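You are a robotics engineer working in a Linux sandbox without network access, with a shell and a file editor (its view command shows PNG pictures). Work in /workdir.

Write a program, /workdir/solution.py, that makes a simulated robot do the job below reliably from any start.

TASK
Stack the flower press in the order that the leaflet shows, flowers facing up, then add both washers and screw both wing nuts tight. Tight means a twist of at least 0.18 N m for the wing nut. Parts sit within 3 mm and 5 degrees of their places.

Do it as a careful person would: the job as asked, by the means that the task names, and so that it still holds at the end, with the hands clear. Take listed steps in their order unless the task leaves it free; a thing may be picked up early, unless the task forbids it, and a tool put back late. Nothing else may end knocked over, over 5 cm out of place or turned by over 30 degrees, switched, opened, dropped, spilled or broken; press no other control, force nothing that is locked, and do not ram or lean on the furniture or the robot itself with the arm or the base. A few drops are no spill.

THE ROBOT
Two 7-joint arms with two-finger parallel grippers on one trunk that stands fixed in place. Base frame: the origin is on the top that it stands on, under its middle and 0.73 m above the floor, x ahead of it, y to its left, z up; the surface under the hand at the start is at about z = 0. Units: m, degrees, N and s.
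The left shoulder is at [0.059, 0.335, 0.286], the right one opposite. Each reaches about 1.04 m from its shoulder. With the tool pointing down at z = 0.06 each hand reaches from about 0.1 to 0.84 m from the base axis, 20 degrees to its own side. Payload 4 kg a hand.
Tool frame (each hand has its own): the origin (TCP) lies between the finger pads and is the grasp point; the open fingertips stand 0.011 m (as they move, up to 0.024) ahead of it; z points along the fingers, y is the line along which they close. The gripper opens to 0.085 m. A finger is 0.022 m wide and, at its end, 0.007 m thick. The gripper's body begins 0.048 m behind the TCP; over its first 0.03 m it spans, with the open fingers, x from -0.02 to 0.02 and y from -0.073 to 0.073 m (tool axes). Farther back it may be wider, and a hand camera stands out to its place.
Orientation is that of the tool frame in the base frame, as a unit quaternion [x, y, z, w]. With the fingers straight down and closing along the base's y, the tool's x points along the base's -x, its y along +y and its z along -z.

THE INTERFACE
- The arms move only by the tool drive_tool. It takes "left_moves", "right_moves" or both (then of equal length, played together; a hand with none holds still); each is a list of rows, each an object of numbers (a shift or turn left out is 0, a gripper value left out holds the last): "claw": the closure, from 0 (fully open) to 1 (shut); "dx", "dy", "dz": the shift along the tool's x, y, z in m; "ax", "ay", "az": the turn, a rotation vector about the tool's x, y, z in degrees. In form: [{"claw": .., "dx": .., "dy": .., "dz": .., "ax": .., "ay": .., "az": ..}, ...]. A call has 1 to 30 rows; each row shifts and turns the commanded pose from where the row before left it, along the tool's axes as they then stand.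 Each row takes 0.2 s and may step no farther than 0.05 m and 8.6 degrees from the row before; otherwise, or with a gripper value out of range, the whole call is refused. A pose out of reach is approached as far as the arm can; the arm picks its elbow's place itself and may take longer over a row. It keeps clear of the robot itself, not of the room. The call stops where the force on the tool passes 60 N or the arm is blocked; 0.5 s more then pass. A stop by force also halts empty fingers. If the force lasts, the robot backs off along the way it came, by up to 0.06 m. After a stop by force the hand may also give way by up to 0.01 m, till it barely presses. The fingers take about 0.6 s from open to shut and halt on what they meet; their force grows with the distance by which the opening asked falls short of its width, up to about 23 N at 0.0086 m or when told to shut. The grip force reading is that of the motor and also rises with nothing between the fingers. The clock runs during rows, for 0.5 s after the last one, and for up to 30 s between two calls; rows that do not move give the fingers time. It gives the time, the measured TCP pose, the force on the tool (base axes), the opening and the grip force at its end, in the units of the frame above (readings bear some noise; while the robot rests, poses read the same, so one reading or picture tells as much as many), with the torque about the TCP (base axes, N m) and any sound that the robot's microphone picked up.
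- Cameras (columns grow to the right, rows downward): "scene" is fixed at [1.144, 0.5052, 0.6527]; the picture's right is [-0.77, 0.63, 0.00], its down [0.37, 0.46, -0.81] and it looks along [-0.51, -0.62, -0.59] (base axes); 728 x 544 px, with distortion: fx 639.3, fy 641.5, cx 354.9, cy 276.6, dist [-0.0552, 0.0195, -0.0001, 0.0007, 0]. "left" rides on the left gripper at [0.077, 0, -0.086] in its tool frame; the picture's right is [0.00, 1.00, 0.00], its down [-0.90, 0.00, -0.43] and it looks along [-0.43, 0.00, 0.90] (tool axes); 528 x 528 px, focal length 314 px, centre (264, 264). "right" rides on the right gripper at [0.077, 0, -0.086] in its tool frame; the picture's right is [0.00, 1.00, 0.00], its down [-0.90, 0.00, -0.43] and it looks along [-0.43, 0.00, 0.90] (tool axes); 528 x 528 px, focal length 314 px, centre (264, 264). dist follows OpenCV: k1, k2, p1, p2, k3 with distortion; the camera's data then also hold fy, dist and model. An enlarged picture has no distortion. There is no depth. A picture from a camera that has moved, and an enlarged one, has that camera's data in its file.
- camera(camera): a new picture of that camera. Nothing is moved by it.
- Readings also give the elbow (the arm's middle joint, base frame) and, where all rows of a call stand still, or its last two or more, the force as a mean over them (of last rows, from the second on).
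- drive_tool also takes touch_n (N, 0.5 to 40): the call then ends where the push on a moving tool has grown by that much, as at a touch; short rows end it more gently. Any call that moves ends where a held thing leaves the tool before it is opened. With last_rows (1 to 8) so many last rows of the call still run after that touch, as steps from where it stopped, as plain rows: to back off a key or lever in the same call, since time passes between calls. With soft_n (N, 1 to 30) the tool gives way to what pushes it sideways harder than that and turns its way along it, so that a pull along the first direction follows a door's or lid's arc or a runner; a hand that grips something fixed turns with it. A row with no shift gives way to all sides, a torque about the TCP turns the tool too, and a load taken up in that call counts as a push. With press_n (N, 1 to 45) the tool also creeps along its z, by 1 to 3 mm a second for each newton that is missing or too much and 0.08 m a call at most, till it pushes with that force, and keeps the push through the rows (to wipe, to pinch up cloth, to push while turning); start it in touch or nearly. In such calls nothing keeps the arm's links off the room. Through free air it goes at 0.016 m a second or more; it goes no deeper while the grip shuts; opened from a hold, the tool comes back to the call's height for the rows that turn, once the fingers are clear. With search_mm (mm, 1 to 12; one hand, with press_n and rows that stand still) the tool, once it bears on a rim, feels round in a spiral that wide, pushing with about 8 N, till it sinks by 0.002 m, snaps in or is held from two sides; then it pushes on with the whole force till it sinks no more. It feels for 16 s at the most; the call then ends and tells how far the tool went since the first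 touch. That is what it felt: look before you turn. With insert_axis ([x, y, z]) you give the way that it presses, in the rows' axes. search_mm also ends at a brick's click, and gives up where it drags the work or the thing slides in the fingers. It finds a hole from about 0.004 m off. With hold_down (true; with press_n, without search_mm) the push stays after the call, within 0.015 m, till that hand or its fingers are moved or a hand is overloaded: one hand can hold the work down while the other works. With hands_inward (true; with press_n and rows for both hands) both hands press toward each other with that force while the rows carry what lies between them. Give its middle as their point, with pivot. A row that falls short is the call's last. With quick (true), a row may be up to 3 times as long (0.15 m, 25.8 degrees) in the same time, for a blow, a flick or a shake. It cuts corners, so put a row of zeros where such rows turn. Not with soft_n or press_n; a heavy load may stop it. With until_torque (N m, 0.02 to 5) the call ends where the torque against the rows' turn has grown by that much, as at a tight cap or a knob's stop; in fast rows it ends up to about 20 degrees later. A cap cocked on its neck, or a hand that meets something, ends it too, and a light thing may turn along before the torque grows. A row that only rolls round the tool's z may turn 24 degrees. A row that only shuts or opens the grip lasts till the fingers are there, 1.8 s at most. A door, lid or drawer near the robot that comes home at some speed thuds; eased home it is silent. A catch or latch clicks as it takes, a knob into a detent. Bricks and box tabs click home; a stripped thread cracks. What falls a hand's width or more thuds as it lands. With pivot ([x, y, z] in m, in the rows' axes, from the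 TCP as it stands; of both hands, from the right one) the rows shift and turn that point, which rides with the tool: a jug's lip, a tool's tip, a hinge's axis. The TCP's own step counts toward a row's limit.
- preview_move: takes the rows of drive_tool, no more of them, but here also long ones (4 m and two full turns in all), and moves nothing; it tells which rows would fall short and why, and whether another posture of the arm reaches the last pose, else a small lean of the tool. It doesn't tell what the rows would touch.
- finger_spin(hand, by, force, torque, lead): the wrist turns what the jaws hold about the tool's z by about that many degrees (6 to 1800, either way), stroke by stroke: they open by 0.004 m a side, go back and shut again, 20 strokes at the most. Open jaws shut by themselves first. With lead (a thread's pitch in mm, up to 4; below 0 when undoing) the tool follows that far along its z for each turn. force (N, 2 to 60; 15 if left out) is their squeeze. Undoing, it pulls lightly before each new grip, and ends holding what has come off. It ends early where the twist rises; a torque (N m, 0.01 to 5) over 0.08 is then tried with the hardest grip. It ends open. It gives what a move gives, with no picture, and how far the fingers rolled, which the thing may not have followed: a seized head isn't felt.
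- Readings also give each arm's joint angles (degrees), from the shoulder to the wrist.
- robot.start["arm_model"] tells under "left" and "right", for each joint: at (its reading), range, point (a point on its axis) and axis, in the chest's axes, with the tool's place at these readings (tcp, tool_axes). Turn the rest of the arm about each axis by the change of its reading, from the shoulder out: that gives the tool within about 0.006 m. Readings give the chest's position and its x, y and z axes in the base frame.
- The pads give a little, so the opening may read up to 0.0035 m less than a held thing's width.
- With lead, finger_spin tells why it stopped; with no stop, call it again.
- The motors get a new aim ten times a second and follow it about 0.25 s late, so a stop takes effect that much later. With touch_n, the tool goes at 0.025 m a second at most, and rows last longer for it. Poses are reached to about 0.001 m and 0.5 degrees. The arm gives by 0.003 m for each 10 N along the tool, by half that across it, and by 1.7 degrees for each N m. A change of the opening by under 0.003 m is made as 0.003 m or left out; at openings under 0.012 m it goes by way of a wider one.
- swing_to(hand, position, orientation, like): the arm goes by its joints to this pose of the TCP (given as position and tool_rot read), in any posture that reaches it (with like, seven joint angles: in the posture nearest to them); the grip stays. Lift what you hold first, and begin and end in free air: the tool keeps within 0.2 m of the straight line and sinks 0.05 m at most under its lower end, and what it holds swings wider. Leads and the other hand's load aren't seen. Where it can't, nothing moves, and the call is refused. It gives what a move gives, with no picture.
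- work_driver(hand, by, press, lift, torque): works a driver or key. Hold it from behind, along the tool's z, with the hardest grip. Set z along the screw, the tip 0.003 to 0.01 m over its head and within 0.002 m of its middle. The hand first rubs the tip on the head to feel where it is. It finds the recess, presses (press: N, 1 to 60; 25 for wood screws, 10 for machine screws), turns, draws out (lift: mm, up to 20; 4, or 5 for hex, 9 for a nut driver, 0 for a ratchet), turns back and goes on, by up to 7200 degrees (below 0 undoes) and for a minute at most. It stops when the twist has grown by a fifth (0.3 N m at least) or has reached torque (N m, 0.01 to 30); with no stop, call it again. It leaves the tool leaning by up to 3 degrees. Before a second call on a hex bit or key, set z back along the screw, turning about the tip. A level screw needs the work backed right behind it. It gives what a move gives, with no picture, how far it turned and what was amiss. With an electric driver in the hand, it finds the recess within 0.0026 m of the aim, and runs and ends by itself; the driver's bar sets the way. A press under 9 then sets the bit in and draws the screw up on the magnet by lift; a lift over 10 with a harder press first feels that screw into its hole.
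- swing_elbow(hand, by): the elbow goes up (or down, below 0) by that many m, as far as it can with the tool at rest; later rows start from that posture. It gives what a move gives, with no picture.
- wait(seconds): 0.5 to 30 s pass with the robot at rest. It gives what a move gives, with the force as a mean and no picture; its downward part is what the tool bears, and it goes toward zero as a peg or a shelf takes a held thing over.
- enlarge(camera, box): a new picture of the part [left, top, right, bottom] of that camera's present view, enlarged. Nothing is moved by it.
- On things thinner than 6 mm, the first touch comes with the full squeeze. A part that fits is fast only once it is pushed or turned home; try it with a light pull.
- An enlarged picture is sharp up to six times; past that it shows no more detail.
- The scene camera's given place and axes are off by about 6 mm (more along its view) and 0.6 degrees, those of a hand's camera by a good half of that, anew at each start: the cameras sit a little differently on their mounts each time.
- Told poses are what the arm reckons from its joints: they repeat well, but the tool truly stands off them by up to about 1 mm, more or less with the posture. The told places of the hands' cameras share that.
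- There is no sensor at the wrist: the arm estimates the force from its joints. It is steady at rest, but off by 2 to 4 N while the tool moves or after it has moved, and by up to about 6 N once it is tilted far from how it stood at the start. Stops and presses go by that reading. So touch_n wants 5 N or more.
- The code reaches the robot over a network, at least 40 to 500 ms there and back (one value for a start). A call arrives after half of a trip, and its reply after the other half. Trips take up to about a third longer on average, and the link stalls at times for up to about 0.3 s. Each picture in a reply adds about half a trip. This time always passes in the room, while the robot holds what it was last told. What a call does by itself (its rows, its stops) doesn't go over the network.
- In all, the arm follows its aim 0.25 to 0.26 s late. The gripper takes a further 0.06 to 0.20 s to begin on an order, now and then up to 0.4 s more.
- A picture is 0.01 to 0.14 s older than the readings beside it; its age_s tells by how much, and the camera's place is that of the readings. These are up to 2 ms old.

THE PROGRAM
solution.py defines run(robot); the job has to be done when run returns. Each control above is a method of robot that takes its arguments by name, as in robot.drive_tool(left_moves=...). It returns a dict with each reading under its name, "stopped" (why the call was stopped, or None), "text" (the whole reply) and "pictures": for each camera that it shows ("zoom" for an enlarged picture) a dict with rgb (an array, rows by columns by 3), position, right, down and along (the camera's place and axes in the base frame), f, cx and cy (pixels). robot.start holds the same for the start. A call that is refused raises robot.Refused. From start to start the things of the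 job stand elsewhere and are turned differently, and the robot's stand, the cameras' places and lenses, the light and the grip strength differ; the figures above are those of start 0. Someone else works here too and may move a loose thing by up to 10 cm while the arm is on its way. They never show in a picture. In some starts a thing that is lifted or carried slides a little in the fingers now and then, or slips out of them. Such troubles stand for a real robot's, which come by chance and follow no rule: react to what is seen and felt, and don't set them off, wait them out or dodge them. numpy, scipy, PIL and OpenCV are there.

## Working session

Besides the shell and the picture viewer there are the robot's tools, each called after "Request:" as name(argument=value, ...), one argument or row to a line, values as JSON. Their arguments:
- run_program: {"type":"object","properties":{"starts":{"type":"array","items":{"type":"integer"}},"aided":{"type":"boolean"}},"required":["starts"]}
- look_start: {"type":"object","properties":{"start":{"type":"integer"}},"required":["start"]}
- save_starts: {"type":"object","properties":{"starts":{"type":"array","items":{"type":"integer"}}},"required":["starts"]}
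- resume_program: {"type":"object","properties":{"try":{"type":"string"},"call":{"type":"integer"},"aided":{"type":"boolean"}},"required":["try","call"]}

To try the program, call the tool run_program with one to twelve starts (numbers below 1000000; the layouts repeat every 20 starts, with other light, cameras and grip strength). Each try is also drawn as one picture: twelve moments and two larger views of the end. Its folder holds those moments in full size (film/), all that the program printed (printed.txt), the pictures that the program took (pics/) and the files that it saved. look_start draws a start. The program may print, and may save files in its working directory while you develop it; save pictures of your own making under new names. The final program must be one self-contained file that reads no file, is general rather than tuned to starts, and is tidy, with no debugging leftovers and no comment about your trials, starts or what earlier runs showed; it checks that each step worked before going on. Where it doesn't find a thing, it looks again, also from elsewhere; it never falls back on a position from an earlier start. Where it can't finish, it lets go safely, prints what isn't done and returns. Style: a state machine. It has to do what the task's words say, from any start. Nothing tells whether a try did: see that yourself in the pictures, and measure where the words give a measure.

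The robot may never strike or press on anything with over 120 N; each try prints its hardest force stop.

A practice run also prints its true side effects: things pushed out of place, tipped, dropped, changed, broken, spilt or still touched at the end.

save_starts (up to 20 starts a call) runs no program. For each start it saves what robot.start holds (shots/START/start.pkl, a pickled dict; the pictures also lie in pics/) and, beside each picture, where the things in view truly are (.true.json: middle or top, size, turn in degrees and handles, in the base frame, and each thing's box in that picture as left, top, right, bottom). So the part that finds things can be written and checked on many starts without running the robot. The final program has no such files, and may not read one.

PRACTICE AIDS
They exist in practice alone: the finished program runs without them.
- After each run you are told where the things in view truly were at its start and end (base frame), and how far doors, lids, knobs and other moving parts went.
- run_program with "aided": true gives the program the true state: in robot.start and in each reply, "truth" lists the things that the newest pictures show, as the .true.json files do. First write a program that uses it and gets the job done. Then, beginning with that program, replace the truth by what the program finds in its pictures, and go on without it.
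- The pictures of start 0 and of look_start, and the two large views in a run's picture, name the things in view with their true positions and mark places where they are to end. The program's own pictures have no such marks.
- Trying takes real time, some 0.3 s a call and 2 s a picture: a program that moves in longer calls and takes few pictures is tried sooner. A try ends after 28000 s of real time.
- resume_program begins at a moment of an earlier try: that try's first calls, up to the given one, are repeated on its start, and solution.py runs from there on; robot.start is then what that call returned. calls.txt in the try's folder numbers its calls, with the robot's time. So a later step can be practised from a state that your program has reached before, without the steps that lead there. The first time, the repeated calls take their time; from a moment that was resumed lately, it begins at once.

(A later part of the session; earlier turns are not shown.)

```bash
cd /workdir && cat dev/p3*.py
```

```text
# ---------------------------------------------------------------- the board and the leaflet

def blueness(rgb):
    return log_colour(rgb) @ np.float32([0.0, -1.0, 1.0])


def whiteness(rgb):
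    return log_colour(rgb).min(-1)


def find_board(view):
    """Frame of the blue board, x along it and y toward the robot."""
    patch = Patch(view, level_frame((0.5, 0.0, BOARD_Z), 0.0), (1.1, 1.4), 0.005)
    score, middle, yaw = find_rectangle(patch, blueness, BOARD_SIZE, 0.12)
    if score < 0.4:
        raise Setback("the board is not in sight")
    return level_frame(middle, yaw if heading(yaw + 90) @ middle < 0 else yaw + 180)


def board_margin(board, points):
    """How far inside the board's edge points lie, as seen from above."""
    return (np.divide(BOARD_SIZE, 2) - np.abs(apply(invert(board), points)[..., :2])).min(-1)


def board_colour_in(view, board):
    """The board's colour in a picture; the colours of the parts are judged against it."""
    patch = Patch(view, board, np.subtract(BOARD_SIZE, 0.04), 0.004)
    if patch.seen.sum() < 50:
        raise Setback("the board is not in sight")
    tone = log_colour(patch.rgb) @ np.float32([0.87, -0.13, -0.73])
    return patch.colour(tone < np.percentile(tone[patch.seen], 35))


class Ground:
    """Where the board is bare, as far as a picture shows it."""

    PITCH = 0.0015

    def __init__(self, view, board):
        self.board = board
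        patch = Patch(view, board, BOARD_SIZE, self.PITCH)
        red, _, blue = np.moveaxis(log_colour(patch.rgb) - log_colour(board_colour_in(view, board)), -1, 0)
        taken = np.uint8(patch.seen & (board_margin(board, patch.points) > 0.01) & (red - blue > 0.3))
        taken = cv2.morphologyEx(taken, cv2.MORPH_OPEN, np.ones((2, 2), np.uint8))
        self.distance = cv2.distanceTransform(1 - taken, cv2.DIST_L2, 5) * self.PITCH

    def clearance(self, points):
        """Level distance from each point to the nearest thing on the board."""
        cells = apply(invert(self.board), points)[..., 1::-1] / self.PITCH + np.array(self.distance.shape) // 2
        cells = np.clip(cells.round().astype(int), 0, np.array(self.distance.shape) - 1)
        return self.distance[cells[..., 0], cells[..., 1]]


def leaflet_sheet(leaflet):
    """Frame in the middle of the printed sheet, from the frame at the middle of its foot."""
    return leaflet @ nudge([0, 0, 0, LEAFLET_SLOPE, 0, 0]) @ level_frame((0, LEAFLET_SIZE[1] / 2, 0), 0.0)


def fit_leaflet(view, leaflet, spread, reaches):
    sheet = leaflet_sheet(np.eye(4))
    points, normals, tangents = rectangle_outline(LEAFLET_SIZE)
    outline = apply(sheet, points), normals @ sheet[:3, :3].T, tangents @ sheet[:3, :3].T
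    return fit_outline([view], outline, leaflet, spread, reaches, whiteness)


def find_leaflet(view, board):
    """Frame of the leaflet, which stands along the edge of the board that is nearer to the robot."""
    fits = []
    for distance in (0.01, 0.05):
        foot = board @ level_frame((0, BOARD_SIZE[1] / 2 + distance, -BOARD_Z), 0.0)
        patch = Patch(view, leaflet_sheet(foot), (0.9, 0.45), 0.004)
        _, centre, _ = find_rectangle(patch, whiteness, LEAFLET_SIZE, 0.25)
        guess = translated(foot, view.at_level(centre, patch.frame[2, 3]) - patch.frame[:3, 3])
        fits.append(fit_leaflet(view, guess, (0.04, 0.04, 0.01, 0.01, 0.01, 0.08), (0.03, 0.02, 0.01, 0.005)))
    frame, support = max(fits, key=lambda fit: fit[1])
    if support < 0.6:
        raise Setback("the leaflet is not in sight")
    return frame


def flower_in(patch, paper, least):
    """The flower that a patch shows on paper of this colour, and its pixels; None if they are too few."""
    red, green, blue = np.moveaxis(log_colour(patch.rgb) - log_colour(paper), -1, 0)
    tints = {"fern": (green - red > 0.07) & (green - blue > 0.12),
             "poppy": (red - green > 0.45) & (np.abs(green - blue) < 0.5 * (red - green)),
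             "marigold": (green - blue > 0.45) & (red > green) & (red - green < 0.45 * (green - blue)),
             "lavender": (blue - green > 0.18) & (red > green)}
    shares = {kind: (tint & patch.seen).mean() * (0.3 if kind == "fern" else 1.0) for kind, tint in tints.items()}
    kind = max(shares, key=shares.get)
    return (kind, tints[kind] & patch.seen) if shares[kind] >= least else (None, None)


def leaflet_cell(step):
    """Middle of a step's picture on the sheet; the steps are counted from 0."""
    row, column = divmod(step, 5)
    return np.array([(column - 2) * LEAFLET_CELL[0], LEAFLET_TOP_ROW - row * LEAFLET_CELL[1], 0.0])


def leaflet_rules():
    """Outline of the lines between the leaflet's steps, where no drawing comes near them."""
    x, y = np.divide(LEAFLET_CELL, 2) - 0.0007
    pairs = [(leaflet_cell(step) + (t, -y, 0), (0, -1, 0)) for step in range(10) for t in np.linspace(-0.012, 0.004, 6)]
    pairs += [(leaflet_cell(step) + (x, t, 0), (1, 0, 0)) for step in range(10) if step % 5 < 4 for t in (0.017, 0.019, 0.021)]
    points, normals = np.array(pairs, float).transpose(1, 0, 2)
    return points, normals, np.cross(UP, normals)


def read_order(view, leaflet):
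    """The parts that the leaflet's steps lay on the base, from the first to the last."""
    leaflet, _ = fit_leaflet(view, leaflet, (0.01, 0.01, 0.01, 0.01, 0.01, 0.03), (0.008, 0.004, 0.002))
    ruled, support = fit_outline([view], leaflet_rules(), leaflet_sheet(leaflet), (0.005, 0.005, 0.002, 0.01, 0.01, 0.01),
                                 (0.007, 0.004, 0.002), whiteness)
    sheet = ruled if support > 0.75 else leaflet_sheet(leaflet)
    order, redness = [], []
    for step in range(1, len(KIT) + 1):
        cell = sheet @ level_frame(leaflet_cell(step), 0.0)
        paper = Patch(view, cell @ level_frame((-0.008, 0.027, 0.0), 0.0), (0.02, 0.012), 0.001).colour()
        part = Patch(view, cell @ level_frame((0.0, 0.0003 * step - 0.0012, 0.0), -12.0), (0.052, 0.011), 0.0005)
        red, green, blue = log_colour(part.colour(np.abs(part.x) > 0.02)) - log_colour(paper)
        on_paper = red - blue < 0.35
        order.append(flower_in(part, paper, 0.03)[0] if on_paper else "spacer")
        redness.append(0.0 if on_paper else red - green)
    order[int(np.argmax(redness))] = "lid"
    if Counter(order) != Counter(KIT):
        raise Setback("the leaflet cannot be read from here")
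    return order


# ---------------------------------------------------------------- the plates

PLATE_EDGE = rectangle_outline(PLATE_SIZE)
PLATE_EDGE_AND_HOLES = rectangle_outline(PLATE_SIZE, (HOLE_X, -HOLE_X))
MATERIAL = {"base": "wood", "lid": "wood", "spacer": "card", **dict.fromkeys(FLOWERS, "paper")}


@dataclass(eq=False)
class Part:
    """A loose part as it was last seen.

    The frame of a plate or washer lies in its top face, a plate's with x toward the head of its
    print. `under` is the kind of plate that lies on it.
    """
    kind: str
    frame: np.ndarray
    score: float = 1.0
    under: str = None
    view: View = None

    @property
    def centre(self):
        return nut_middle(self.frame) if self.kind == "nut" else self.frame[:3, 3]

    @property
    def yaw(self):
        return bearing(self.frame[:3, 0])

    def corners(self, margin=0.0):
        """Points whose hull holds the part with a margin."""
        if self.kind == "nut":
            points = np.vstack(nut_bodies())
        elif self.kind == "washer":
            points = np.vstack([ring(WASHER_RADIUS, 16, z)[0] for z in (0.0, -WASHER_THICKNESS)])
        else:
            points = box_corners(*np.outer(PLATE_SIZE, (0.5, -0.5)), (0.0, -THICKNESS[self.kind]))
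        return apply(self.frame, points + margin * np.sign(points - points.mean(0)))

    def overlap(self, other, margin=0.0):
        """What share of a plate's area two plates have in common as seen from above, and its middle."""
        x, y = np.add(PLATE_SIZE, margin) / 2
        corners = [apply(p.frame, [(x, y, 0), (-x, y, 0), (-x, -y, 0), (x, -y, 0)])[:, :2] for p in (self, other)]
        area, common = cv2.intersectConvexConvex(*[np.float32(c * 1000) for c in corners])
        if area <= 0:
            return 0.0, None
        return area / 1e6 / np.prod(PLATE_SIZE), at_height(common.reshape(-1, 2).mean(0) / 1000, self.centre[2])

    def is_same(self, other):
        """Whether two sightings of plates have too much in common to be of two plates."""
        return self.overlap(other)[0] > (0.45 if MATERIAL[self.kind] == MATERIAL[other.kind] else 0.8)


def material_of(colours, board_colour):
    """The material that each colour stands for, whether in shade or with a sheen; "" for none."""
    red, green, blue = np.moveaxis(log_colour(colours) - log_colour(board_colour), -1, 0)
    tests = {"": (red - blue < 0.1) | (red < -0.4), "wood": red - green - 0.6 * (green - blue) > 0.165,
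             "card": green - blue > 0.27, "paper": red > 0.1}
    return np.select(list(tests.values()), list(tests), "")


def name_plate(view, frame, board_colour):
    """Tell from its colours which part lies in a frame (None if none), and by how much to turn the frame to its head."""
    whole, middle = (Patch(view, frame, (length, 0.048), 0.001) for length in (0.152, 0.112))
    margin = whole.seen & ((np.abs(whole.y) > 0.019) | (np.abs(whole.x) > 0.056))
    ground = whole.colour(margin)
    material = material_of(ground, board_colour)
    if material == "" or middle.seen.mean() < 0.7 or (material_of(whole.rgb[margin], board_colour) == material).mean() < 0.6:
        return None, 0.0
    if material == "paper":
        kind, printed = flower_in(middle, ground, 0.02)
    else:
        red = log_colour(middle.rgb)[..., 0]
        printed = middle.seen & (np.abs(middle.y) < 0.016) & (red < np.minimum(red[3:7].mean(0), red[-7:-3].mean(0)) - 0.17)
        kind = "lid" if printed.mean() > 0.08 else "spacer" if material == "card" else "base"
    if kind in (None, "spacer", "base"):
        return kind, 0.0
    along, aside = middle.x[printed], np.abs(middle.y[printed])
    lead = -np.cov(along, aside)[0, 1] if kind in ("fern", "lid") else np.median(along)
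    return kind, 0.0 if lead > 0 else 180.0


def find_plates(view, frame, size, board_colour):
    """The plates that lie about in a frame's xy plane within a region of it, the clearest first."""
    patch, score, yaws = outline_scores(view, PLATE_EDGE, frame, size, 0.002, np.arange(0.0, 180.0, 2.0))
    plates = []
    for peak in best_peaks(score, 0.55, 0.02 / patch.pitch, 40):
        kind, turn = name_plate(view, level_frame(patch.points[peak], yaws[peak]), board_colour)
        if kind is None:
            continue
        plate = Part(kind, level_frame(patch.points[peak], yaws[peak] + turn), float(score[peak]))
        if not any(plate.is_same(other) for other in plates):
            plates.append(plate)
    return plates


def fit_plate(view, frame, spread, close_ups=()):
    frame, _ = fit_outline([view], PLATE_EDGE, frame, spread, (0.007, 0.004, 0.002))
    return fit_outline([view, *close_ups], PLATE_EDGE_AND_HOLES, frame, spread, (0.002, 0.001))


def find_held_plate(view, frame, spread):
    """The frame of a plate that may have slid in the fingers."""
    slides = [(0, 0, 0), (0.01, 0, 0), (-0.01, 0, 0), (0, 0, -0.005), (0.02, 0, 0), (-0.02, 0, 0)]
    guesses = [frame @ nudge([*slide, 0, 0, 0]) for slide in slides] + [frame @ nudge([0, 0, 0, 0, dip, 0]) for dip in (0.2, -0.2)]
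    return max((fit_plate(view, guess, spread) for guess in guesses), key=lambda fit: fit[1])[0]


def measure_plates(view, spot, size, levels, board):
    """The plates that lie around a spot at about these heights, each in the place that its edges give."""
    board_colour, fits, plates = board_colour_in(view, board), [], []
    for z in levels:
        for plate in find_plates(view, level_frame(at_height(spot, z), 0.0), (size, size), board_colour):
            frame, support = fit_plate(view, plate.frame, (0.01, 0.01, 0.015, 0.08, 0.1, 0.05))
            kind, turn = name_plate(view, frame, board_colour)
            if kind is not None and support > 0.62:
                fits.append(Part(kind, frame @ level_frame(0 * UP, turn), support + plate.score))
    for plate in sorted(fits, key=lambda fit: -fit.score):
        if not any(plate.is_same(other) for other in plates):
            plates.append(plate)
    for pair in itertools.combinations(plates, 2):
        common, middle = pair[0].overlap(pair[1], 0.002)
        if common > 0:
            there = material_of(Patch(view, level_frame(middle, 0.0), (0.012, 0.012), 0.001).colour(), board_colour)
            lower, upper = sorted(pair, key=lambda p: (common > 0.1 and MATERIAL[p.kind] == there, p.centre[2]))
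            lower.under = upper.kind
    return plates


# ---------------------------------------------------------------- bolts and washers

def bolt_outline(toward_eye):
    """A bolt's flat top, the far side of its chamfer and the upper end of its shank."""
    level = unit(at_height(toward_eye, 0.0))
    rim, outward = ring(BOLT_RADIUS, 90, -BOLT_CHAMFER)
    far = outward @ level < 0
    sideways = np.repeat([np.cross(UP, level), np.cross(level, UP)], 16, axis=0)
    flanks = BOLT_RADIUS * sideways - np.outer(BOLT_CHAMFER + np.tile(np.linspace(0, 0.005, 16), 2), UP)
    parts = [ring_outline(BOLT_FLAT_RADIUS), (rim[far], outward[far], np.cross(UP, outward[far])),
             (flanks, sideways, [UP] * len(flanks))]
    return tuple(np.vstack(part) for part in zip(*parts))


def find_bolt(view, guess, radius, scales=(1.0,)):
    """The middle of a bolt's top near a guess, or None. It may look larger or smaller by the scales."""
    guess = at_height(guess, BOLT_TOP_Z)
    points, *directions = bolt_outline(view.frame[:3, 3] - guess)
    place, score = max((seek(view, (scale * points, *directions), guess, radius, 0.00012) for scale in scales),
                       key=lambda found: found[1])
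    return place if score > 0.48 else None


def bolt_top(press, end):
    return at_height(apply(press, (end * HOLE_X, 0, 0)), BOLT_TOP_Z)


def press_between(tops):
    """Frame of the press, on the board, from its two bolt tops."""
    return level_frame(at_height((tops[0] + tops[1]) / 2, BOARD_Z), bearing(tops[0] - tops[1]))


def fit_mount(sightings, press):
    """Where a hand's camera really sits, from sightings (view, end, pixel) of the bolt tops.

    Gives the correction to its told place, the frame of the press and the worst miss left.
    """
    spread = np.array(3 * [0.0035] + 3 * [np.radians(0.35)])

    def press_at(numbers):
        return press @ level_frame((numbers[6] / 1000, numbers[7] / 1000, 0.0), numbers[8])

    def misses(numbers):
        errors = []
        for view, end, pixel in sightings:
            view.mount, top = nudge(numbers[:6] * spread), bolt_top(press_at(numbers), end)
            errors += list((view.project(top) - pixel) / view.pixels_per_metre(top))
        return np.array(errors)

    numbers = least_squares(lambda n: np.concatenate([misses(n) / 0.0003, n[:6]]), np.zeros(9)).x
    return nudge(numbers[:6] * spread), press_at(numbers), np.abs(misses(numbers)).max()


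WASHER_OUTLINE = ring_outline(WASHER_RADIUS, WASHER_BORE)


def find_washers(view, frame, size, pitch=0.0007):
    """What looks like a washer in a region of a frame's xy plane."""
    patch, score, _ = outline_scores(view, WASHER_OUTLINE, frame, size, pitch)
    return [Part("washer", level_frame(patch.points[peak], 0.0), float(score[peak]))
            for peak in best_peaks(score, 0.5, 0.015 / pitch, 4)]


def fit_washer(view, frame, spread):
    return fit_outline([view], WASHER_OUTLINE, frame, (*spread, 1e-4), (0.003, 0.0015, 0.0007))


# ---------------------------------------------------------------- wing nuts

def brassiness(rgb):
    red, green, blue = np.moveaxis(log_colour(rgb), -1, 0)
    return np.minimum(2 * green - red - blue, red - blue)


def gleam(rgb):
    """High on brass, also where it glares white."""
    return np.maximum(brassiness(rgb), (rgb[..., :2].min(-1) - 195) / 50)


def nut_bodies():
    """Corners of the hub and the two wings. The nut's z is its axis, from the hub's foot up; x runs along the wings."""
    hub = np.vstack([ring(HUB_RADIUS, 32, z)[0] for z in (0.0, HUB_HEIGHT)])
    return [hub] + [np.array([(side * x, y, z) for x, z in WING_OUTLINE for y in (-0.0014, 0.0014)]) for side in (1, -1)]


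def nut_outline(frame, eye):
    """A wing nut's silhouette in its own frame, as seen from the eye."""
    eye = apply(invert(frame), eye)
    across = np.linalg.svd(eye[None])[2][1:].T

    def flat(points):
        return ((points - eye) @ across / ((points - eye) @ -unit(eye))[..., None] * 1000).astype(np.float32)

    bodies = nut_bodies()
    hulls = [body[cv2.convexHull(flat(body), returnPoints=False)[:, 0]] for body in bodies]
    samples = []
    for hull in hulls:
        others = [flat(other) for other in hulls if other is not hull]
        for a, b in zip(hull, np.roll(hull, -1, axis=0)):
            normal = unit(np.cross(b - a, a - eye))
            normal *= np.sign(normal @ (a - hull.mean(0)))
            count = int(np.ceil(np.linalg.norm(np.cross(b - a, unit(eye))) / 0.0012))
            for point in a + np.outer((np.arange(count) + 0.5) / count, b - a):
                if all(cv2.pointPolygonTest(other, flat(point + 0.0003 * normal).tolist(), False) < 0 for other in others):
                    samples.append((point, normal, unit(b - a)))
    return tuple(np.array(samples).transpose(1, 0, 2))


def fit_nut(view, frame, spread, feature=brassiness):
    support = 0.0
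    for reach in (0.003, 0.0015, 0.0008):
        frame, support = fit_outline([view], nut_outline(frame, view.frame[:3, 3]), frame, spread, [reach], feature)
    return frame, support


def nut_middle(nut):
    return apply(nut, HUB_HEIGHT * UP)


# A loose nut stands on its hub, lies on its side, or leans on its hub and wings.
NUT_STANDING = np.eye(4)
NUT_LYING = rigid([[0, 0, 1], [1, 0, 0], [0, 1, 0]], (-HUB_HEIGHT, 0, HUB_RADIUS))
NUT_ON_WINGS = translated(nudge([0, 0, 0, 0, np.radians(29), 0]) @ NUT_LYING, 0.0013 * UP)
NUT_RESTS = (NUT_STANDING, NUT_LYING, NUT_ON_WINGS)


def brass_in(patch):
    return (np.clip((brassiness(patch.rgb) - 0.25) / 0.25, 0, 1) * patch.seen).astype(np.float32)


def match_nut(view, place, rest, pitch):
    """The best (overlap, frame) of a nut that rests in a given way near a place, by brass and its glare."""
    half = int(0.04 / pitch)
    patch = Patch(view, level_frame(place, 0.0), (0.12, 0.12), pitch)
    brass, eye, matches = brass_in(patch), view.frame[:3, 3] - place, []
    glare = np.float32((patch.rgb[..., :2].min(-1) > 225) | (patch.rgb.min(-1) > 195)) * patch.seen * (1 - brass)
    for yaw in range(0, 180 if rest is NUT_STANDING else 360, 8):
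        nut = level_frame(0 * UP, yaw) @ rest
        shape = np.zeros((2 * half + 1, 2 * half + 1), np.float32)
        for body in nut_bodies():
            corners = (cast_flat(apply(nut, body), eye) / pitch + half) * 16
            cv2.fillConvexPoly(shape, cv2.convexHull(corners.astype(np.int32)), 1.0, shift=4)
        around = cv2.dilate(shape, np.ones((17, 17)))
        common, covered = (cv2.filter2D(brass, -1, kernel) for kernel in (shape, around))
        shining = np.minimum(cv2.filter2D(glare, -1, shape), 2.5 * common)
        overlap = (common + shining) / (shape.sum() + covered - common) * (np.hypot(patch.x, patch.y) < 0.02)
        best = np.unravel_index(overlap.argmax(), overlap.shape)
        matches.append((float(overlap[best]), translated(nut, patch.points[best])))
    return max(matches, key=lambda match: match[0])


def find_nuts(view, frame, size, pitch=0.0008):
    """What looks like a wing nut on a region of a frame's xy plane."""
    patch = Patch(view, frame, size, pitch)
    blobs = best_peaks(cv2.GaussianBlur(brass_in(patch), (0, 0), 0.008 / pitch), 0.04, 0.03 / pitch, 6)
    nuts = []
    for peak in blobs:
        overlap, nut = max((match_nut(view, patch.points[peak], rest, pitch) for rest in NUT_RESTS), key=lambda match: match[0])
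        if overlap > 0.3 and all(gap(nut_middle(nut), other.centre) > 0.012 for other in nuts):
            nuts.append(Part("nut", nut, overlap))
    return nuts


def measure_nut(view, place):
    """The frame of the loose nut that rests near a place, from a close picture, and its support."""
    fits = []
    for rest in NUT_RESTS:
        overlap, nut = match_nut(view, place, rest, 0.0006)
        if rest is NUT_STANDING:
            guesses, spread = [nut], (0.003, 0.003, 0.001, 0.02, 0.02, 0.15)
        else:
            guesses = [nut @ level_frame(0 * UP, roll) for roll in (0, 18, -18)]
            spread = (0.003, 0.001, 0.003, 0.05, 0.15, 0.1)
        for guess in guesses:
            frame, support = fit_nut(view, guess, spread, gleam)
            frame = view.settle(frame, nut[2, 3], 0.004 if rest is NUT_STANDING else 0.0)
            fits.append((support + 0.5 * overlap - abs(tilt_of(frame) - tilt_of(rest)) / 100, frame, support))
    return max(fits, key=lambda fit: fit[0])[1:]


def find_held_nut(view, in_hand):
    """The frame of a nut that may have slid or tipped between the fingers, and its support."""
    middle = translated(np.eye(4), HUB_HEIGHT / 2 * UP)
    slides = [(0, 0, 0), (0.003, 0, 0), (-0.003, 0, 0), (0, 0, -0.003)]
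    guesses = [nudge([*slide, 0, 0, 0]) for slide in slides] + [middle @ nudge([0, 0, 0, 0, dip, 0]) @ invert(middle) for dip in (0.25, -0.25)]
    fits = [fit_nut(view, view.tool @ in_hand @ guess, (0.002, 0.001, 0.002, 0.02, 0.1, 0.1)) for guess in guesses]
    return max(fits, key=lambda fit: fit[1])


def find_nut_on_bolt(view, top, seat):
    """The frame of the nut that sits on a bolt, or None. The bolt's top, seen in its bore, tells how high it sits."""
    fits = []
    for z in np.linspace(seat, BOLT_TOP_Z - 0.002, 3):
        overlap, nut = match_nut(view, at_height(top, z), NUT_STANDING, 0.0006)
        for place in (nut[:3, 3], at_height(top, z)) if overlap > 0.3 else ():
            frame, support = fit_nut(view, rigid(nut[:3, :3], place), (0.0015, 0.0015, 0.003, 0.01, 0.01, 0.15))
            fits.append((support - 10 * gap(frame[:3, 3], top), frame))
    merit, frame = max(fits, key=lambda fit: fit[0], default=(0.0, None))
    if merit < 0.5 or frame[2, 3] < seat - 0.004:
        return None
    flat, score = seek(view, ring_outline(BOLT_FLAT_RADIUS), at_height(frame[:3, 3], BOLT_TOP_Z), 0.002, 0.0001)
    sight = nut_middle(frame) - view.frame[:3, 3]
    if score > 0.55 and gap(sight, 0 * UP) > 0.02:
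        frame = translated(frame, sight * ((flat - nut_middle(frame))[:2] @ sight[:2]) / (sight[:2] @ sight[:2]))
    return frame
```

```bash
cd /workdir && cat dev/p4*.py
```

```text
# ---------------------------------------------------------------- the arms
#
# A pose is (x, y, z, azimuth, lean). The fingers always close along a level line. The
# azimuth is the side on which the hand's camera stands; a positive lean tips the fingers
# toward that side, which brings the camera on top.

CARRY_Z = 0.116
HIGH_Z = 0.37
FULL_OPENING = 0.085
ARM_REACH = 0.716
JOINT_MARGIN = np.array([10, 10, 10, 6, 10, 6, 14])
ELBOW_SWIVEL = 15.0
LINK_RADIUS = 0.062
ARM_STIFFNESS = np.array([5000.0, 5000.0, 3000.0])


def hand_spheres(opening):
    """Spheres (x, y, z, radius) in the tool frame: two for the fingertips, then hand, camera and wrist."""
    pairs = [(0, opening / 2 + 0.003, 0.010, 0.012), (0, 0.012 + 0.39 * opening, -0.035, 0.020),
             (0, 0.041 + 0.13 * opening, -0.065, 0.022), (0.06, 0.028, -0.14, 0.030)]
    single = [(0, 0, -0.105, 0.043), (0, 0, -0.15, 0.045), (0, 0, -0.2, 0.045), (0, 0, -0.25, 0.046),
              (0, 0, -0.31, 0.052), (-0.035, 0, -0.092, 0.024), (0.08, 0, -0.095, 0.024)]
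    return np.array([(x, side * y, z, r) for x, y, z, r in pairs for side in (1, -1)] + single)


def tool_axes(azimuth, lean):
    side, a = heading(np.asarray(azimuth, float)), np.radians(np.asarray(lean, float))[..., None]
    x, z = side * np.cos(a) + UP * np.sin(a), side * np.sin(a) - UP * np.cos(a)
    return np.stack([x, np.cross(z, x), z], axis=-1)


def tool_frame(pose):
    return rigid(tool_axes(pose[3], pose[4]), pose[:3])


def pose_of(frame):
    azimuth = bearing(np.cross(UP, frame[:3, 1]))
    return np.array([*frame[:3, 3], azimuth, np.degrees(np.arctan2(frame[:3, 2] @ heading(azimuth), -frame[2, 2]))])


def pose_with(point_in_tool, place, azimuth, lean=0.0):
    """The pose that brings a point of the tool frame to a place."""
    return np.array([*(place - tool_axes(azimuth, lean) @ point_in_tool), azimuth, lean])


def moved(pose, shift):
    return pose + np.array([*shift, 0.0, 0.0])


def raised(pose, z):
    return moved(pose, UP * (z - pose[2]))


def between(waypoints, stride=0.047, turn=8.3):
    """Poses at even steps along straight lines through the waypoints."""
    poses = [waypoints[0]]
    for a, b in zip(waypoints, waypoints[1:]):
        count = np.ceil(max(np.linalg.norm((b - a)[:3]) / stride, np.linalg.norm((b - a)[3:]) / turn, 1))
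        poses += list(np.linspace(a, b, int(count) + 1)[1:])
    return np.array(poses)


def elbow_room(bodies, other):
    """How well bodies of one arm stay off a body of the other, on the scale of Arm.ease."""
    distances = np.linalg.norm(bodies[0][:, :, None] - other[0][0], axis=-1) - bodies[1][:, None] - other[1]
    return (distances.min((1, 2)) - 0.012) / 0.03


@dataclass
class Load:
    """A part in a hand: the part as it lay, and its frame in the tool frame."""
    part: Part
    frame: np.ndarray


class Room:
    """What the arms have to keep clear of. The holder is the arm that holds the press down, if one does."""

    def __init__(self):
        self.board = self.leaflet = self.press = self.holder = None
        self.stack_top = BOARD_Z + THICKNESS["base"]
        self.post_radius, self.post_top = BOLT_RADIUS, BOLT_TOP_Z

    def on_press(self, z, turn=0.0):
        """A level frame over the middle of the press."""
        return self.press @ level_frame(UP * (z - BOARD_Z), turn)

    def press_bodies(self):
        """Corners of the stack and of the two bolts with what sits on them."""
        stack = box_corners(*np.outer(PLATE_SIZE, (0.5, -0.5)), (BOARD_Z, self.stack_top))
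        post = np.vstack([ring(self.post_radius, 12, z)[0] for z in (self.stack_top, self.post_top)])
        return [apply(self.on_press(0.0), body) for body in (stack, post + (HOLE_X, 0, 0), post - (HOLE_X, 0, 0))]

    def floor_under(self, point):
        """Height of the stack, the board or the table, whichever is next below a point."""
        if self.press is not None and point[2] > self.stack_top and self.to_press(at_height(point, BOARD_Z)) == 0:
            return self.stack_top
        return BOARD_Z if board_margin(self.board, point) > 0 else 0.001

    def to_press(self, points):
        x, y, z = np.moveaxis(np.abs(apply(invert(self.on_press(0.0)), points)), -1, 0)
        stack = np.maximum([x - PLATE_SIZE[0] / 2, y - PLATE_SIZE[1] / 2, z - self.stack_top], 0.0)
        post = np.maximum([np.hypot(x - HOLE_X, y) - self.post_radius, z - self.post_top], 0.0)
        return np.minimum(np.linalg.norm(stack, axis=0), np.linalg.norm(post, axis=0))

    def to_leaflet(self, points):
        if self.leaflet is None:
            return np.ones(points.shape[:-1])
        x, y, z = np.moveaxis(apply(invert(self.leaflet), points), -1, 0)
        face, top = z * np.cos(LEAFLET_SLOPE) - y * np.sin(LEAFLET_SLOPE), LEAFLET_SIZE[1] * np.sin(LEAFLET_SLOPE)
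        return np.max([face, z - top, np.abs(x) - LEAFLET_SIZE[0] / 2, y - 0.2], axis=0)

    def to_work(self, points):
        """Distance to the board with its parts, the press, and whatever lies beyond the board's ends."""
        floor = np.full(points.shape[:-1], RAIL_Z + 0.004)
        if self.board is not None:
            along = np.abs(apply(invert(self.board), points)[..., 0])
            floor += np.clip(2 * (along - BOARD_SIZE[0] / 2), 0.0, 0.1)
        above = points[..., 2] - floor
        return above if self.press is None else np.minimum(above, self.to_press(points))


class Arm:
    """One arm with its gripper and camera."""

    def __init__(self, robot, side, room):
        self.robot, self.side, self.room = robot, side, room
        self.reading = robot.start
        self.outward = 1.0 if side == "left" else -1.0
        model, chest = robot.start["arm_model"][side], np.array(robot.start["chest position"])
        self.shoulder, elbow, wrist = np.array(model["point"])[[1, 3, 5]] + chest
        tcp, axes = model["tcp"] + chest, np.array(model["tool_axes"]).T
        self.lengths = np.linalg.norm([elbow - self.shoulder, wrist - elbow, tcp - wrist], axis=1)
        self.limits = np.array(model["range"], float)
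        self.aim = self.frame
        self.lens = View(robot.start["pictures"][side])
        self.camera_in_tool = invert(rigid(axes, self.frame[:3, 3])) @ self.lens.told
        self.mount = self.load = None
        self.parked = False

    # -- readings

    def read(self, name):
        return self.reading[f"{self.side}_{name}"]

    @property
    def frame(self):
        return rigid(Rotation.from_quat(self.read("tool_rot")).as_matrix(), self.read("position"))

    @property
    def pose(self):
        return pose_of(self.frame)

    @property
    def opening(self):
        return self.read("gripper_width")

    # -- reach

    def _joint_angles(self, elbow, wrist, axes):
        """The turn about each joint's axis, from the axis before it to the one after it."""
        upper, fore, hand = unit(elbow - self.shoulder), unit(wrist - elbow), axes[..., 2]
        up = np.broadcast_to(UP, upper.shape)
        chain = np.stack([np.broadcast_to(heading(0.0), upper.shape), up, unit(np.cross(up, upper)), upper,
                          unit(np.cross(upper, fore)), fore, unit(np.cross(fore, hand)), hand, axes[..., 0]], axis=-2)
        before, axis, after = chain[..., :-2, :], chain[..., 1:-1, :], chain[..., 2:, :]
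        turns = np.degrees(np.arctan2((np.cross(before, after) * axis).sum(-1), (before * after).sum(-1)))
        out = self.outward
        return wrap(turns * [-out, 1, out, 1, out, 1, out] + [90 * out, 0, 0, 0, 0, 0, -90 * out])

    def posture(self, poses, swivel=ELBOW_SWIVEL):
        """Joint angles, elbow and wrist for poses, with the elbow swung outward by `swivel`."""
        axes = tool_axes(poses[..., 3], poses[..., 4])
        wrist = poses[..., :3] - self.lengths[2] * axes[..., 2]
        span = np.linalg.norm(wrist - self.shoulder, axis=-1, keepdims=True)
        line = (wrist - self.shoulder) / span
        ahead = (self.lengths[0] ** 2 - self.lengths[1] ** 2 + span ** 2) / (2 * span)
        top = unit(UP - line[..., 2:] * line)
        sideways = top * np.cos(np.radians(swivel)) + self.outward * np.cross(top, line) * np.sin(np.radians(swivel))
        elbow = self.shoulder + ahead * line + np.sqrt(np.maximum(self.lengths[0] ** 2 - ahead ** 2, 1e-6)) * sideways
        return self._joint_angles(elbow, wrist, axes), elbow, wrist

    def body(self, poses, opening, elbow=None):
        """Spheres around the hand and the links for each pose: their centres and their radii."""
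        _, planned_elbow, wrist = self.posture(poses)
        elbow = planned_elbow if elbow is None else np.broadcast_to(elbow, wrist.shape)
        spheres = hand_spheres(opening)
        hand = poses[:, None, :3] + np.einsum("nij,kj->nki", tool_axes(poses[:, 3], poses[:, 4]), spheres[:, :3])
        links = np.stack([a + t * (b - a) for a, b in ((self.shoulder, elbow), (elbow, wrist))
                          for t in np.linspace(0.25, 1, 6)], axis=1)
        return np.concatenate([hand, links], axis=1), np.concatenate([spheres[:, 3], np.full(links.shape[1], LINK_RADIUS)])

    def ease(self, poses, opening=FULL_OPENING):
        """How comfortably the arm takes each pose: below 0 it cannot, from 1 on it has room to spare."""
        poses = np.atleast_2d(poses)
        joints, elbow, wrist = self.posture(poses)
        forward = (unit(elbow - self.shoulder) * unit((wrist - self.shoulder) * (1, 1, 0))).sum(-1)
        slack = np.minimum(joints - self.limits[:, 0], self.limits[:, 1] - joints) - JOINT_MARGIN
        centres, radii = self.body(poses, opening)
        margins = [slack.min(-1) / 20, (np.abs(joints[:, 5]) - 18) / 20, (forward - 0.05) / 0.2,
                   (ARM_REACH - np.linalg.norm(wrist - self.shoulder, axis=-1)) / 0.03,
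                   ((self.room.to_work(centres) - radii)[:, 2:].min(-1) - 0.002) / 0.012,
                   ((self.room.to_leaflet(centres) - radii).min(-1) - 0.004) / 0.025]
        holder = self.room.holder
        if holder not in (None, self):
            margins.append(elbow_room((centres, radii), holder.body(holder.pose[None], 0.0, holder.read("elbow"))))
        return np.min(margins, axis=0)

    def is_twisted(self):
        """Whether the arm has drifted far from the posture that the plans assume."""
        joints = self.read("joint angles")
        elbow = self.posture(self.pose)[1]
        return joints[1] < 0 or np.abs(joints[:5]).max() > 150 or np.linalg.norm(elbow - self.read("elbow")) > 0.2

    def _ways(self, start, end):
        """Lists of waypoints worth trying between two poses; they keep a comfortable distance from the shoulder."""
        def via(z, share_of_way, share_of_turn):
            outward = at_height(start + share_of_way * (end - start), 0.0) - at_height(self.shoulder, 0.0)
            place = self.shoulder + unit(outward) * np.clip(np.linalg.norm(outward), 0.42, 0.66 if z < HIGH_Z else 0.57)
            return np.array([*place[:2], z, start[3] + share_of_turn * (end - start)[3], 0.0])

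        yield []
        for z in (0.2, HIGH_Z):
            above_start, above_end = ([raised(pose, max(z, pose[2]))] for pose in (start, end))
            vias = [[via(z, *shares)] for shares in itertools.product((0.5, 0.2, 0.8, 0, 1), (0.5, 0, 1))]
            arcs = [[via(z, share, np.clip(share + lead, 0, 1)) for share in (0.0, 0.35, 0.65, 1.0)] for lead in (0, 0.5, -0.5)]
            for way in vias + arcs + [arc[1:3] for arc in arcs]:
                yield from (way, way + above_end, above_start + way)

    def route(self, start, goal):
        """Waypoints from one raised pose to another that keep within the joints' ranges and well clear of things."""
        least = min(0.0, *self.ease([start, goal])) - 0.15
        turn = wrap(goal[3] - start[3])
        best, best_cost = None, np.inf
        for azimuth in start[3] + np.array([turn, turn - np.copysign(360, turn)]):
            end = np.array([*goal[:3], azimuth, goal[4]])
            for way in self._ways(start, end):
                poses = between([start, *way, end])
                if len(poses) >= best_cost:
                    continue
                ease = self.ease(poses)
                sweep = (self.room.to_leaflet(poses[:, :3]) - 0.075) / 0.04
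                from_ends = np.minimum(np.arange(len(poses)), np.arange(len(poses))[::-1])
                comfort = np.minimum(ease + 0.15 * from_ends * (from_ends < 4), 1.0)
                cost = len(poses) + 10 * (1 - comfort.min()) + 40 * np.maximum(1 - sweep, 0).max()
                if ease.min() >= least and sweep.min() >= min(0.0, sweep[0], sweep[-1]) - 0.1 and cost < best_cost:
                    best, best_cost = [*way, end], cost
        if best is None:
            raise Setback(f"no clear way for the {self.side} arm")
        return best

    # -- motion: rows_* give rows and carry the aim along, play runs them

    def rows_to(self, *waypoints, stride=0.047):
        start = pose_of(self.aim)
        start[3] = waypoints[0][3] + wrap(start[3] - waypoints[0][3])
        rows = []
        for pose in between([start, *waypoints], stride)[1:]:
            step = invert(self.aim) @ tool_frame(pose)
            shift, turn = step[:3, 3].round(4), Rotation.from_matrix(step[:3, :3]).as_rotvec(degrees=True).round(1)
            rows.append(dict(zip(("dx", "dy", "dz", "ax", "ay", "az"), [*shift.tolist(), *turn.tolist()])))
            self.aim = self.aim @ nudge([*shift, *np.radians(turn)])
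        return rows

    def rows_roll(self, angle, step=22.5):
        """A turn about the tool's own axis, clockwise as seen from the wrist."""
        count = max(int(np.ceil(abs(angle) / step - 1e-6)), 1)
        self.aim = self.aim @ level_frame(0 * UP, angle)
        return count * [{"az": float(angle / count)}]

    def rows_advance(self, distance):
        self.aim = self.aim @ level_frame(distance * UP, 0.0)
        return [{"dz": float(distance)}]

    def rows_relax(self):
        """Take any push off the tool."""
        return self.rows_to(np.array([*self.pose[:3], *pose_of(self.aim)[3:]]))

    @staticmethod
    def rows_open(*openings):
        return [{"claw": float(np.clip(1 - opening / FULL_OPENING, 0, 1))} for opening in openings]

    def play(self, rows, **options):
        """Run rows; True if they all ran."""
        for first in range(0, len(rows), 30):
            try:
                self.reading = self.robot.drive_tool(**{f"{self.side}_moves": rows[first:first + 30]}, **options)
            except self.robot.Refused as refusal:
                self.aim = self.frame
                raise Setback(f"a move was refused: {refusal}") from refusal
            stop = self.reading["stopped"] or ""
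            if stop:
                rep(self, 'stop')
                self.aim = self.frame
            if self.load and (self.opening < 0.0015 or "left the tool" in stop):
                kind, self.load = self.load.part.kind, None
                raise Setback(f"the {kind} slipped out of the fingers")
            if stop:
                return False
        return True

    def move(self, pose, stride=0.04, **options):
        """Go straight to a pose nearby; True unless a touch ended the move."""
        self.parked = False
        done = self.play(self.rows_to(pose, stride=stride), **options)
        if np.linalg.norm(self.frame[:3, 3] - self.aim[:3, 3]) > 0.012:
            self.aim = self.frame
            raise Setback(f"the {self.side} arm fell short")
        return done

    def rise(self, z=CARRY_Z):
        pose = pose_of(self.aim)
        if pose[2] < z - 0.004:
            self.move(raised(pose, z))

    def close_in(self, pose, heights=(0.010, 0.004, 0.0)):
        """Come down to a pose in steps, taking out what the joints' friction leaves over; gives the pose aimed at."""
        trim = np.zeros(5)
        for height in (*heights, 0.0, 0.0):
            goal = moved(pose, height * UP)
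            self.move(goal + trim)
            miss = goal - self.pose
            miss[3] = wrap(miss[3])
            if height == 0 and np.linalg.norm(miss[:2]) < 0.00045:
                break
            trim += 0.8 * miss
        return pose_of(self.aim)

    def travel(self, goal, opening=None):
        """Go to a raised pose by a clear way; the fingers may be set to an opening meanwhile."""
        self.rise()
        self.parked = False
        start = pose_of(self.aim)
        rows = self.rows_to(start, *self.route(start, goal))[1:]
        if opening is not None:
            rows = [{**rows[0], **self.rows_open(opening)[0]}, *rows[1:], *(3 - len(rows)) * [{}]]
        self.play(rows)
        miss = invert(tool_frame(goal)) @ self.frame
        note(posture_text(self))
        if np.linalg.norm(miss[:3, 3]) > 0.006 or Rotation.from_matrix(miss[:3, :3]).magnitude() > 0.04:
            note('SHORT', goal, self.pose, self.reading['text'][:700])
            self.aim = self.frame
            raise Setback(f"the {self.side} arm fell short")
        self._take_out_drift()

    def _take_out_drift(self):
        """Rows are relative, so over a long way the aim drifts from the robot's: by whatever exceeds the joints' slack."""
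        miss = invert(self.aim) @ self.frame
        parts = (miss[:3, 3], 0.0008), (Rotation.from_matrix(miss[:3, :3]).as_rotvec(), np.radians(0.35))
        self.aim = self.aim @ nudge(np.concatenate([unit(part) * max(np.linalg.norm(part) - slack, 0.0) for part, slack in parts]))

    def park(self, swing=False):
        """Wait high up at the robot's side, in the posture that the plans assume."""
        if self.parked:
            return
        spot = at_height(self.shoulder + 0.43 * heading(42 * self.outward), HIGH_Z)
        poses = np.array([(*spot, azimuth, 0.0) for azimuth in range(0, 360, 10)])
        pose = poses[np.abs(self.posture(poses)[0][:, 6] - np.clip(self.read("joint angles")[6], -80, 80)).argmin()]
        joints = self.posture(pose)[0]
        try:
            self.move(raised(self.pose, HIGH_Z)) if swing else self.travel(pose)
        except Setback:
            if self.pose[2] < HIGH_Z - 0.04:
                raise
        if np.abs(joints - self.read("joint angles")).max() > 45 or gap(self.pose, spot) > 0.02:
            quaternion = Rotation.from_matrix(tool_axes(*pose[3:])).as_quat()
            self.reading = self.robot.swing_to(hand=self.side, position=spot.tolist(), orientation=quaternion.tolist(),
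                                               like=joints.tolist())
            self.aim = tool_frame(pose)
        self.parked = True

    def bear_down(self, force, tare):
        """Press straight down with about this force and give way sideways, until rows_relax ends it."""
        for _ in range(8):
            excess = self.read("ft_force") - tare - force * UP
            if np.abs(excess).max() < 3.5:
                break
            self.play(self.rows_to(moved(pose_of(self.aim), np.clip(excess / ARM_STIFFNESS, -0.003, 0.003))))
            note('bear', (self.aim - self.frame)[:3, 3] * 1000, self.read("ft_force"), self.pose)

    # -- the fingers

    def grasp(self, part, least, most):
        """Shut the fingers on a part and check its width."""
        self.play(self.rows_open(0.0))
        rep(self, 'grasp')
        if not least < self.opening < most:
            raise Setback(f"the fingers missed the {part.kind}")
        self.load = Load(part, invert(self.frame) @ part.frame)

    def lift(self):
        """Raise the load gently and straight up, higher if it hangs aslant."""
        pose, part = pose_of(self.aim), self.load.part
        dip = max(part.centre[2] - part.corners()[:, 2].min() - 0.015, 0.0)
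        self.play(self.rows_to(moved(pose, 0.01 * UP), stride=0.005)
                  + self.rows_to(raised(pose, max(pose[2] + 0.03, CARRY_Z + dip)), stride=0.04))

    def release(self, opening, z):
        """Take any push off, open the fingers and draw back up to a height."""
        self.load = None
        rows = self.rows_relax() if self.pose[2] > self.aim[2, 3] + 0.002 else []
        self.play(rows + self.rows_open(opening))
        self.rise(z)

    # -- the camera

    def _view(self, picture):
        view = View(picture, self.mount)
        view.tool = view.told @ invert(self.camera_in_tool)
        inner, tip = self.opening / 2, fingertip_reach(self.opening)
        bodies = [box_corners((-0.022, 0.022), (-0.05, 0.05), (-0.07, -0.046))]
        for side in (1, -1):
            bodies.append(box_corners((-0.013, 0.013), side * np.array([inner - 0.0015, inner + 0.012]), (-0.02, tip + 0.002)))
            bodies.append(np.vstack([box_corners((-0.02, 0.02), side * np.array([inner - 0.002, inner + 0.028]), [tip - 0.03]),
                                     box_corners((-0.02, 0.02), side * np.array([min(inner, 0.015), 0.08]), [-0.06])]))
        return view.without(*[apply(view.tool, corners) for corners in bodies])

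    def look(self):
        return self._view(self.robot.camera(camera=self.side)["pictures"][self.side])

    def look_closely(self, points, margin):
        """An enlarged picture of the part of the view around these points."""
        self.lens.told = self.frame @ self.camera_in_tool
        box = box_around(self.lens, points, margin)
        return self._view(self.robot.enlarge(camera=self.side, box=box)["pictures"]["zoom"])


def box_around(view, points, margin):
    points = np.atleast_2d(points)
    pixels = view.project(points)
    low, high = pixels.min(0), pixels.max(0)
    half = (high - low) / 2 + margin * view.pixels_per_metre(points.mean(0))
    half = np.clip((half / view.size).max(), 1 / 12, 0.5) * view.size
    centre = np.clip((low + high) / 2, half, view.size - half)
    return [int(round(n)) for n in (*(centre - half), *(centre + half))]
```

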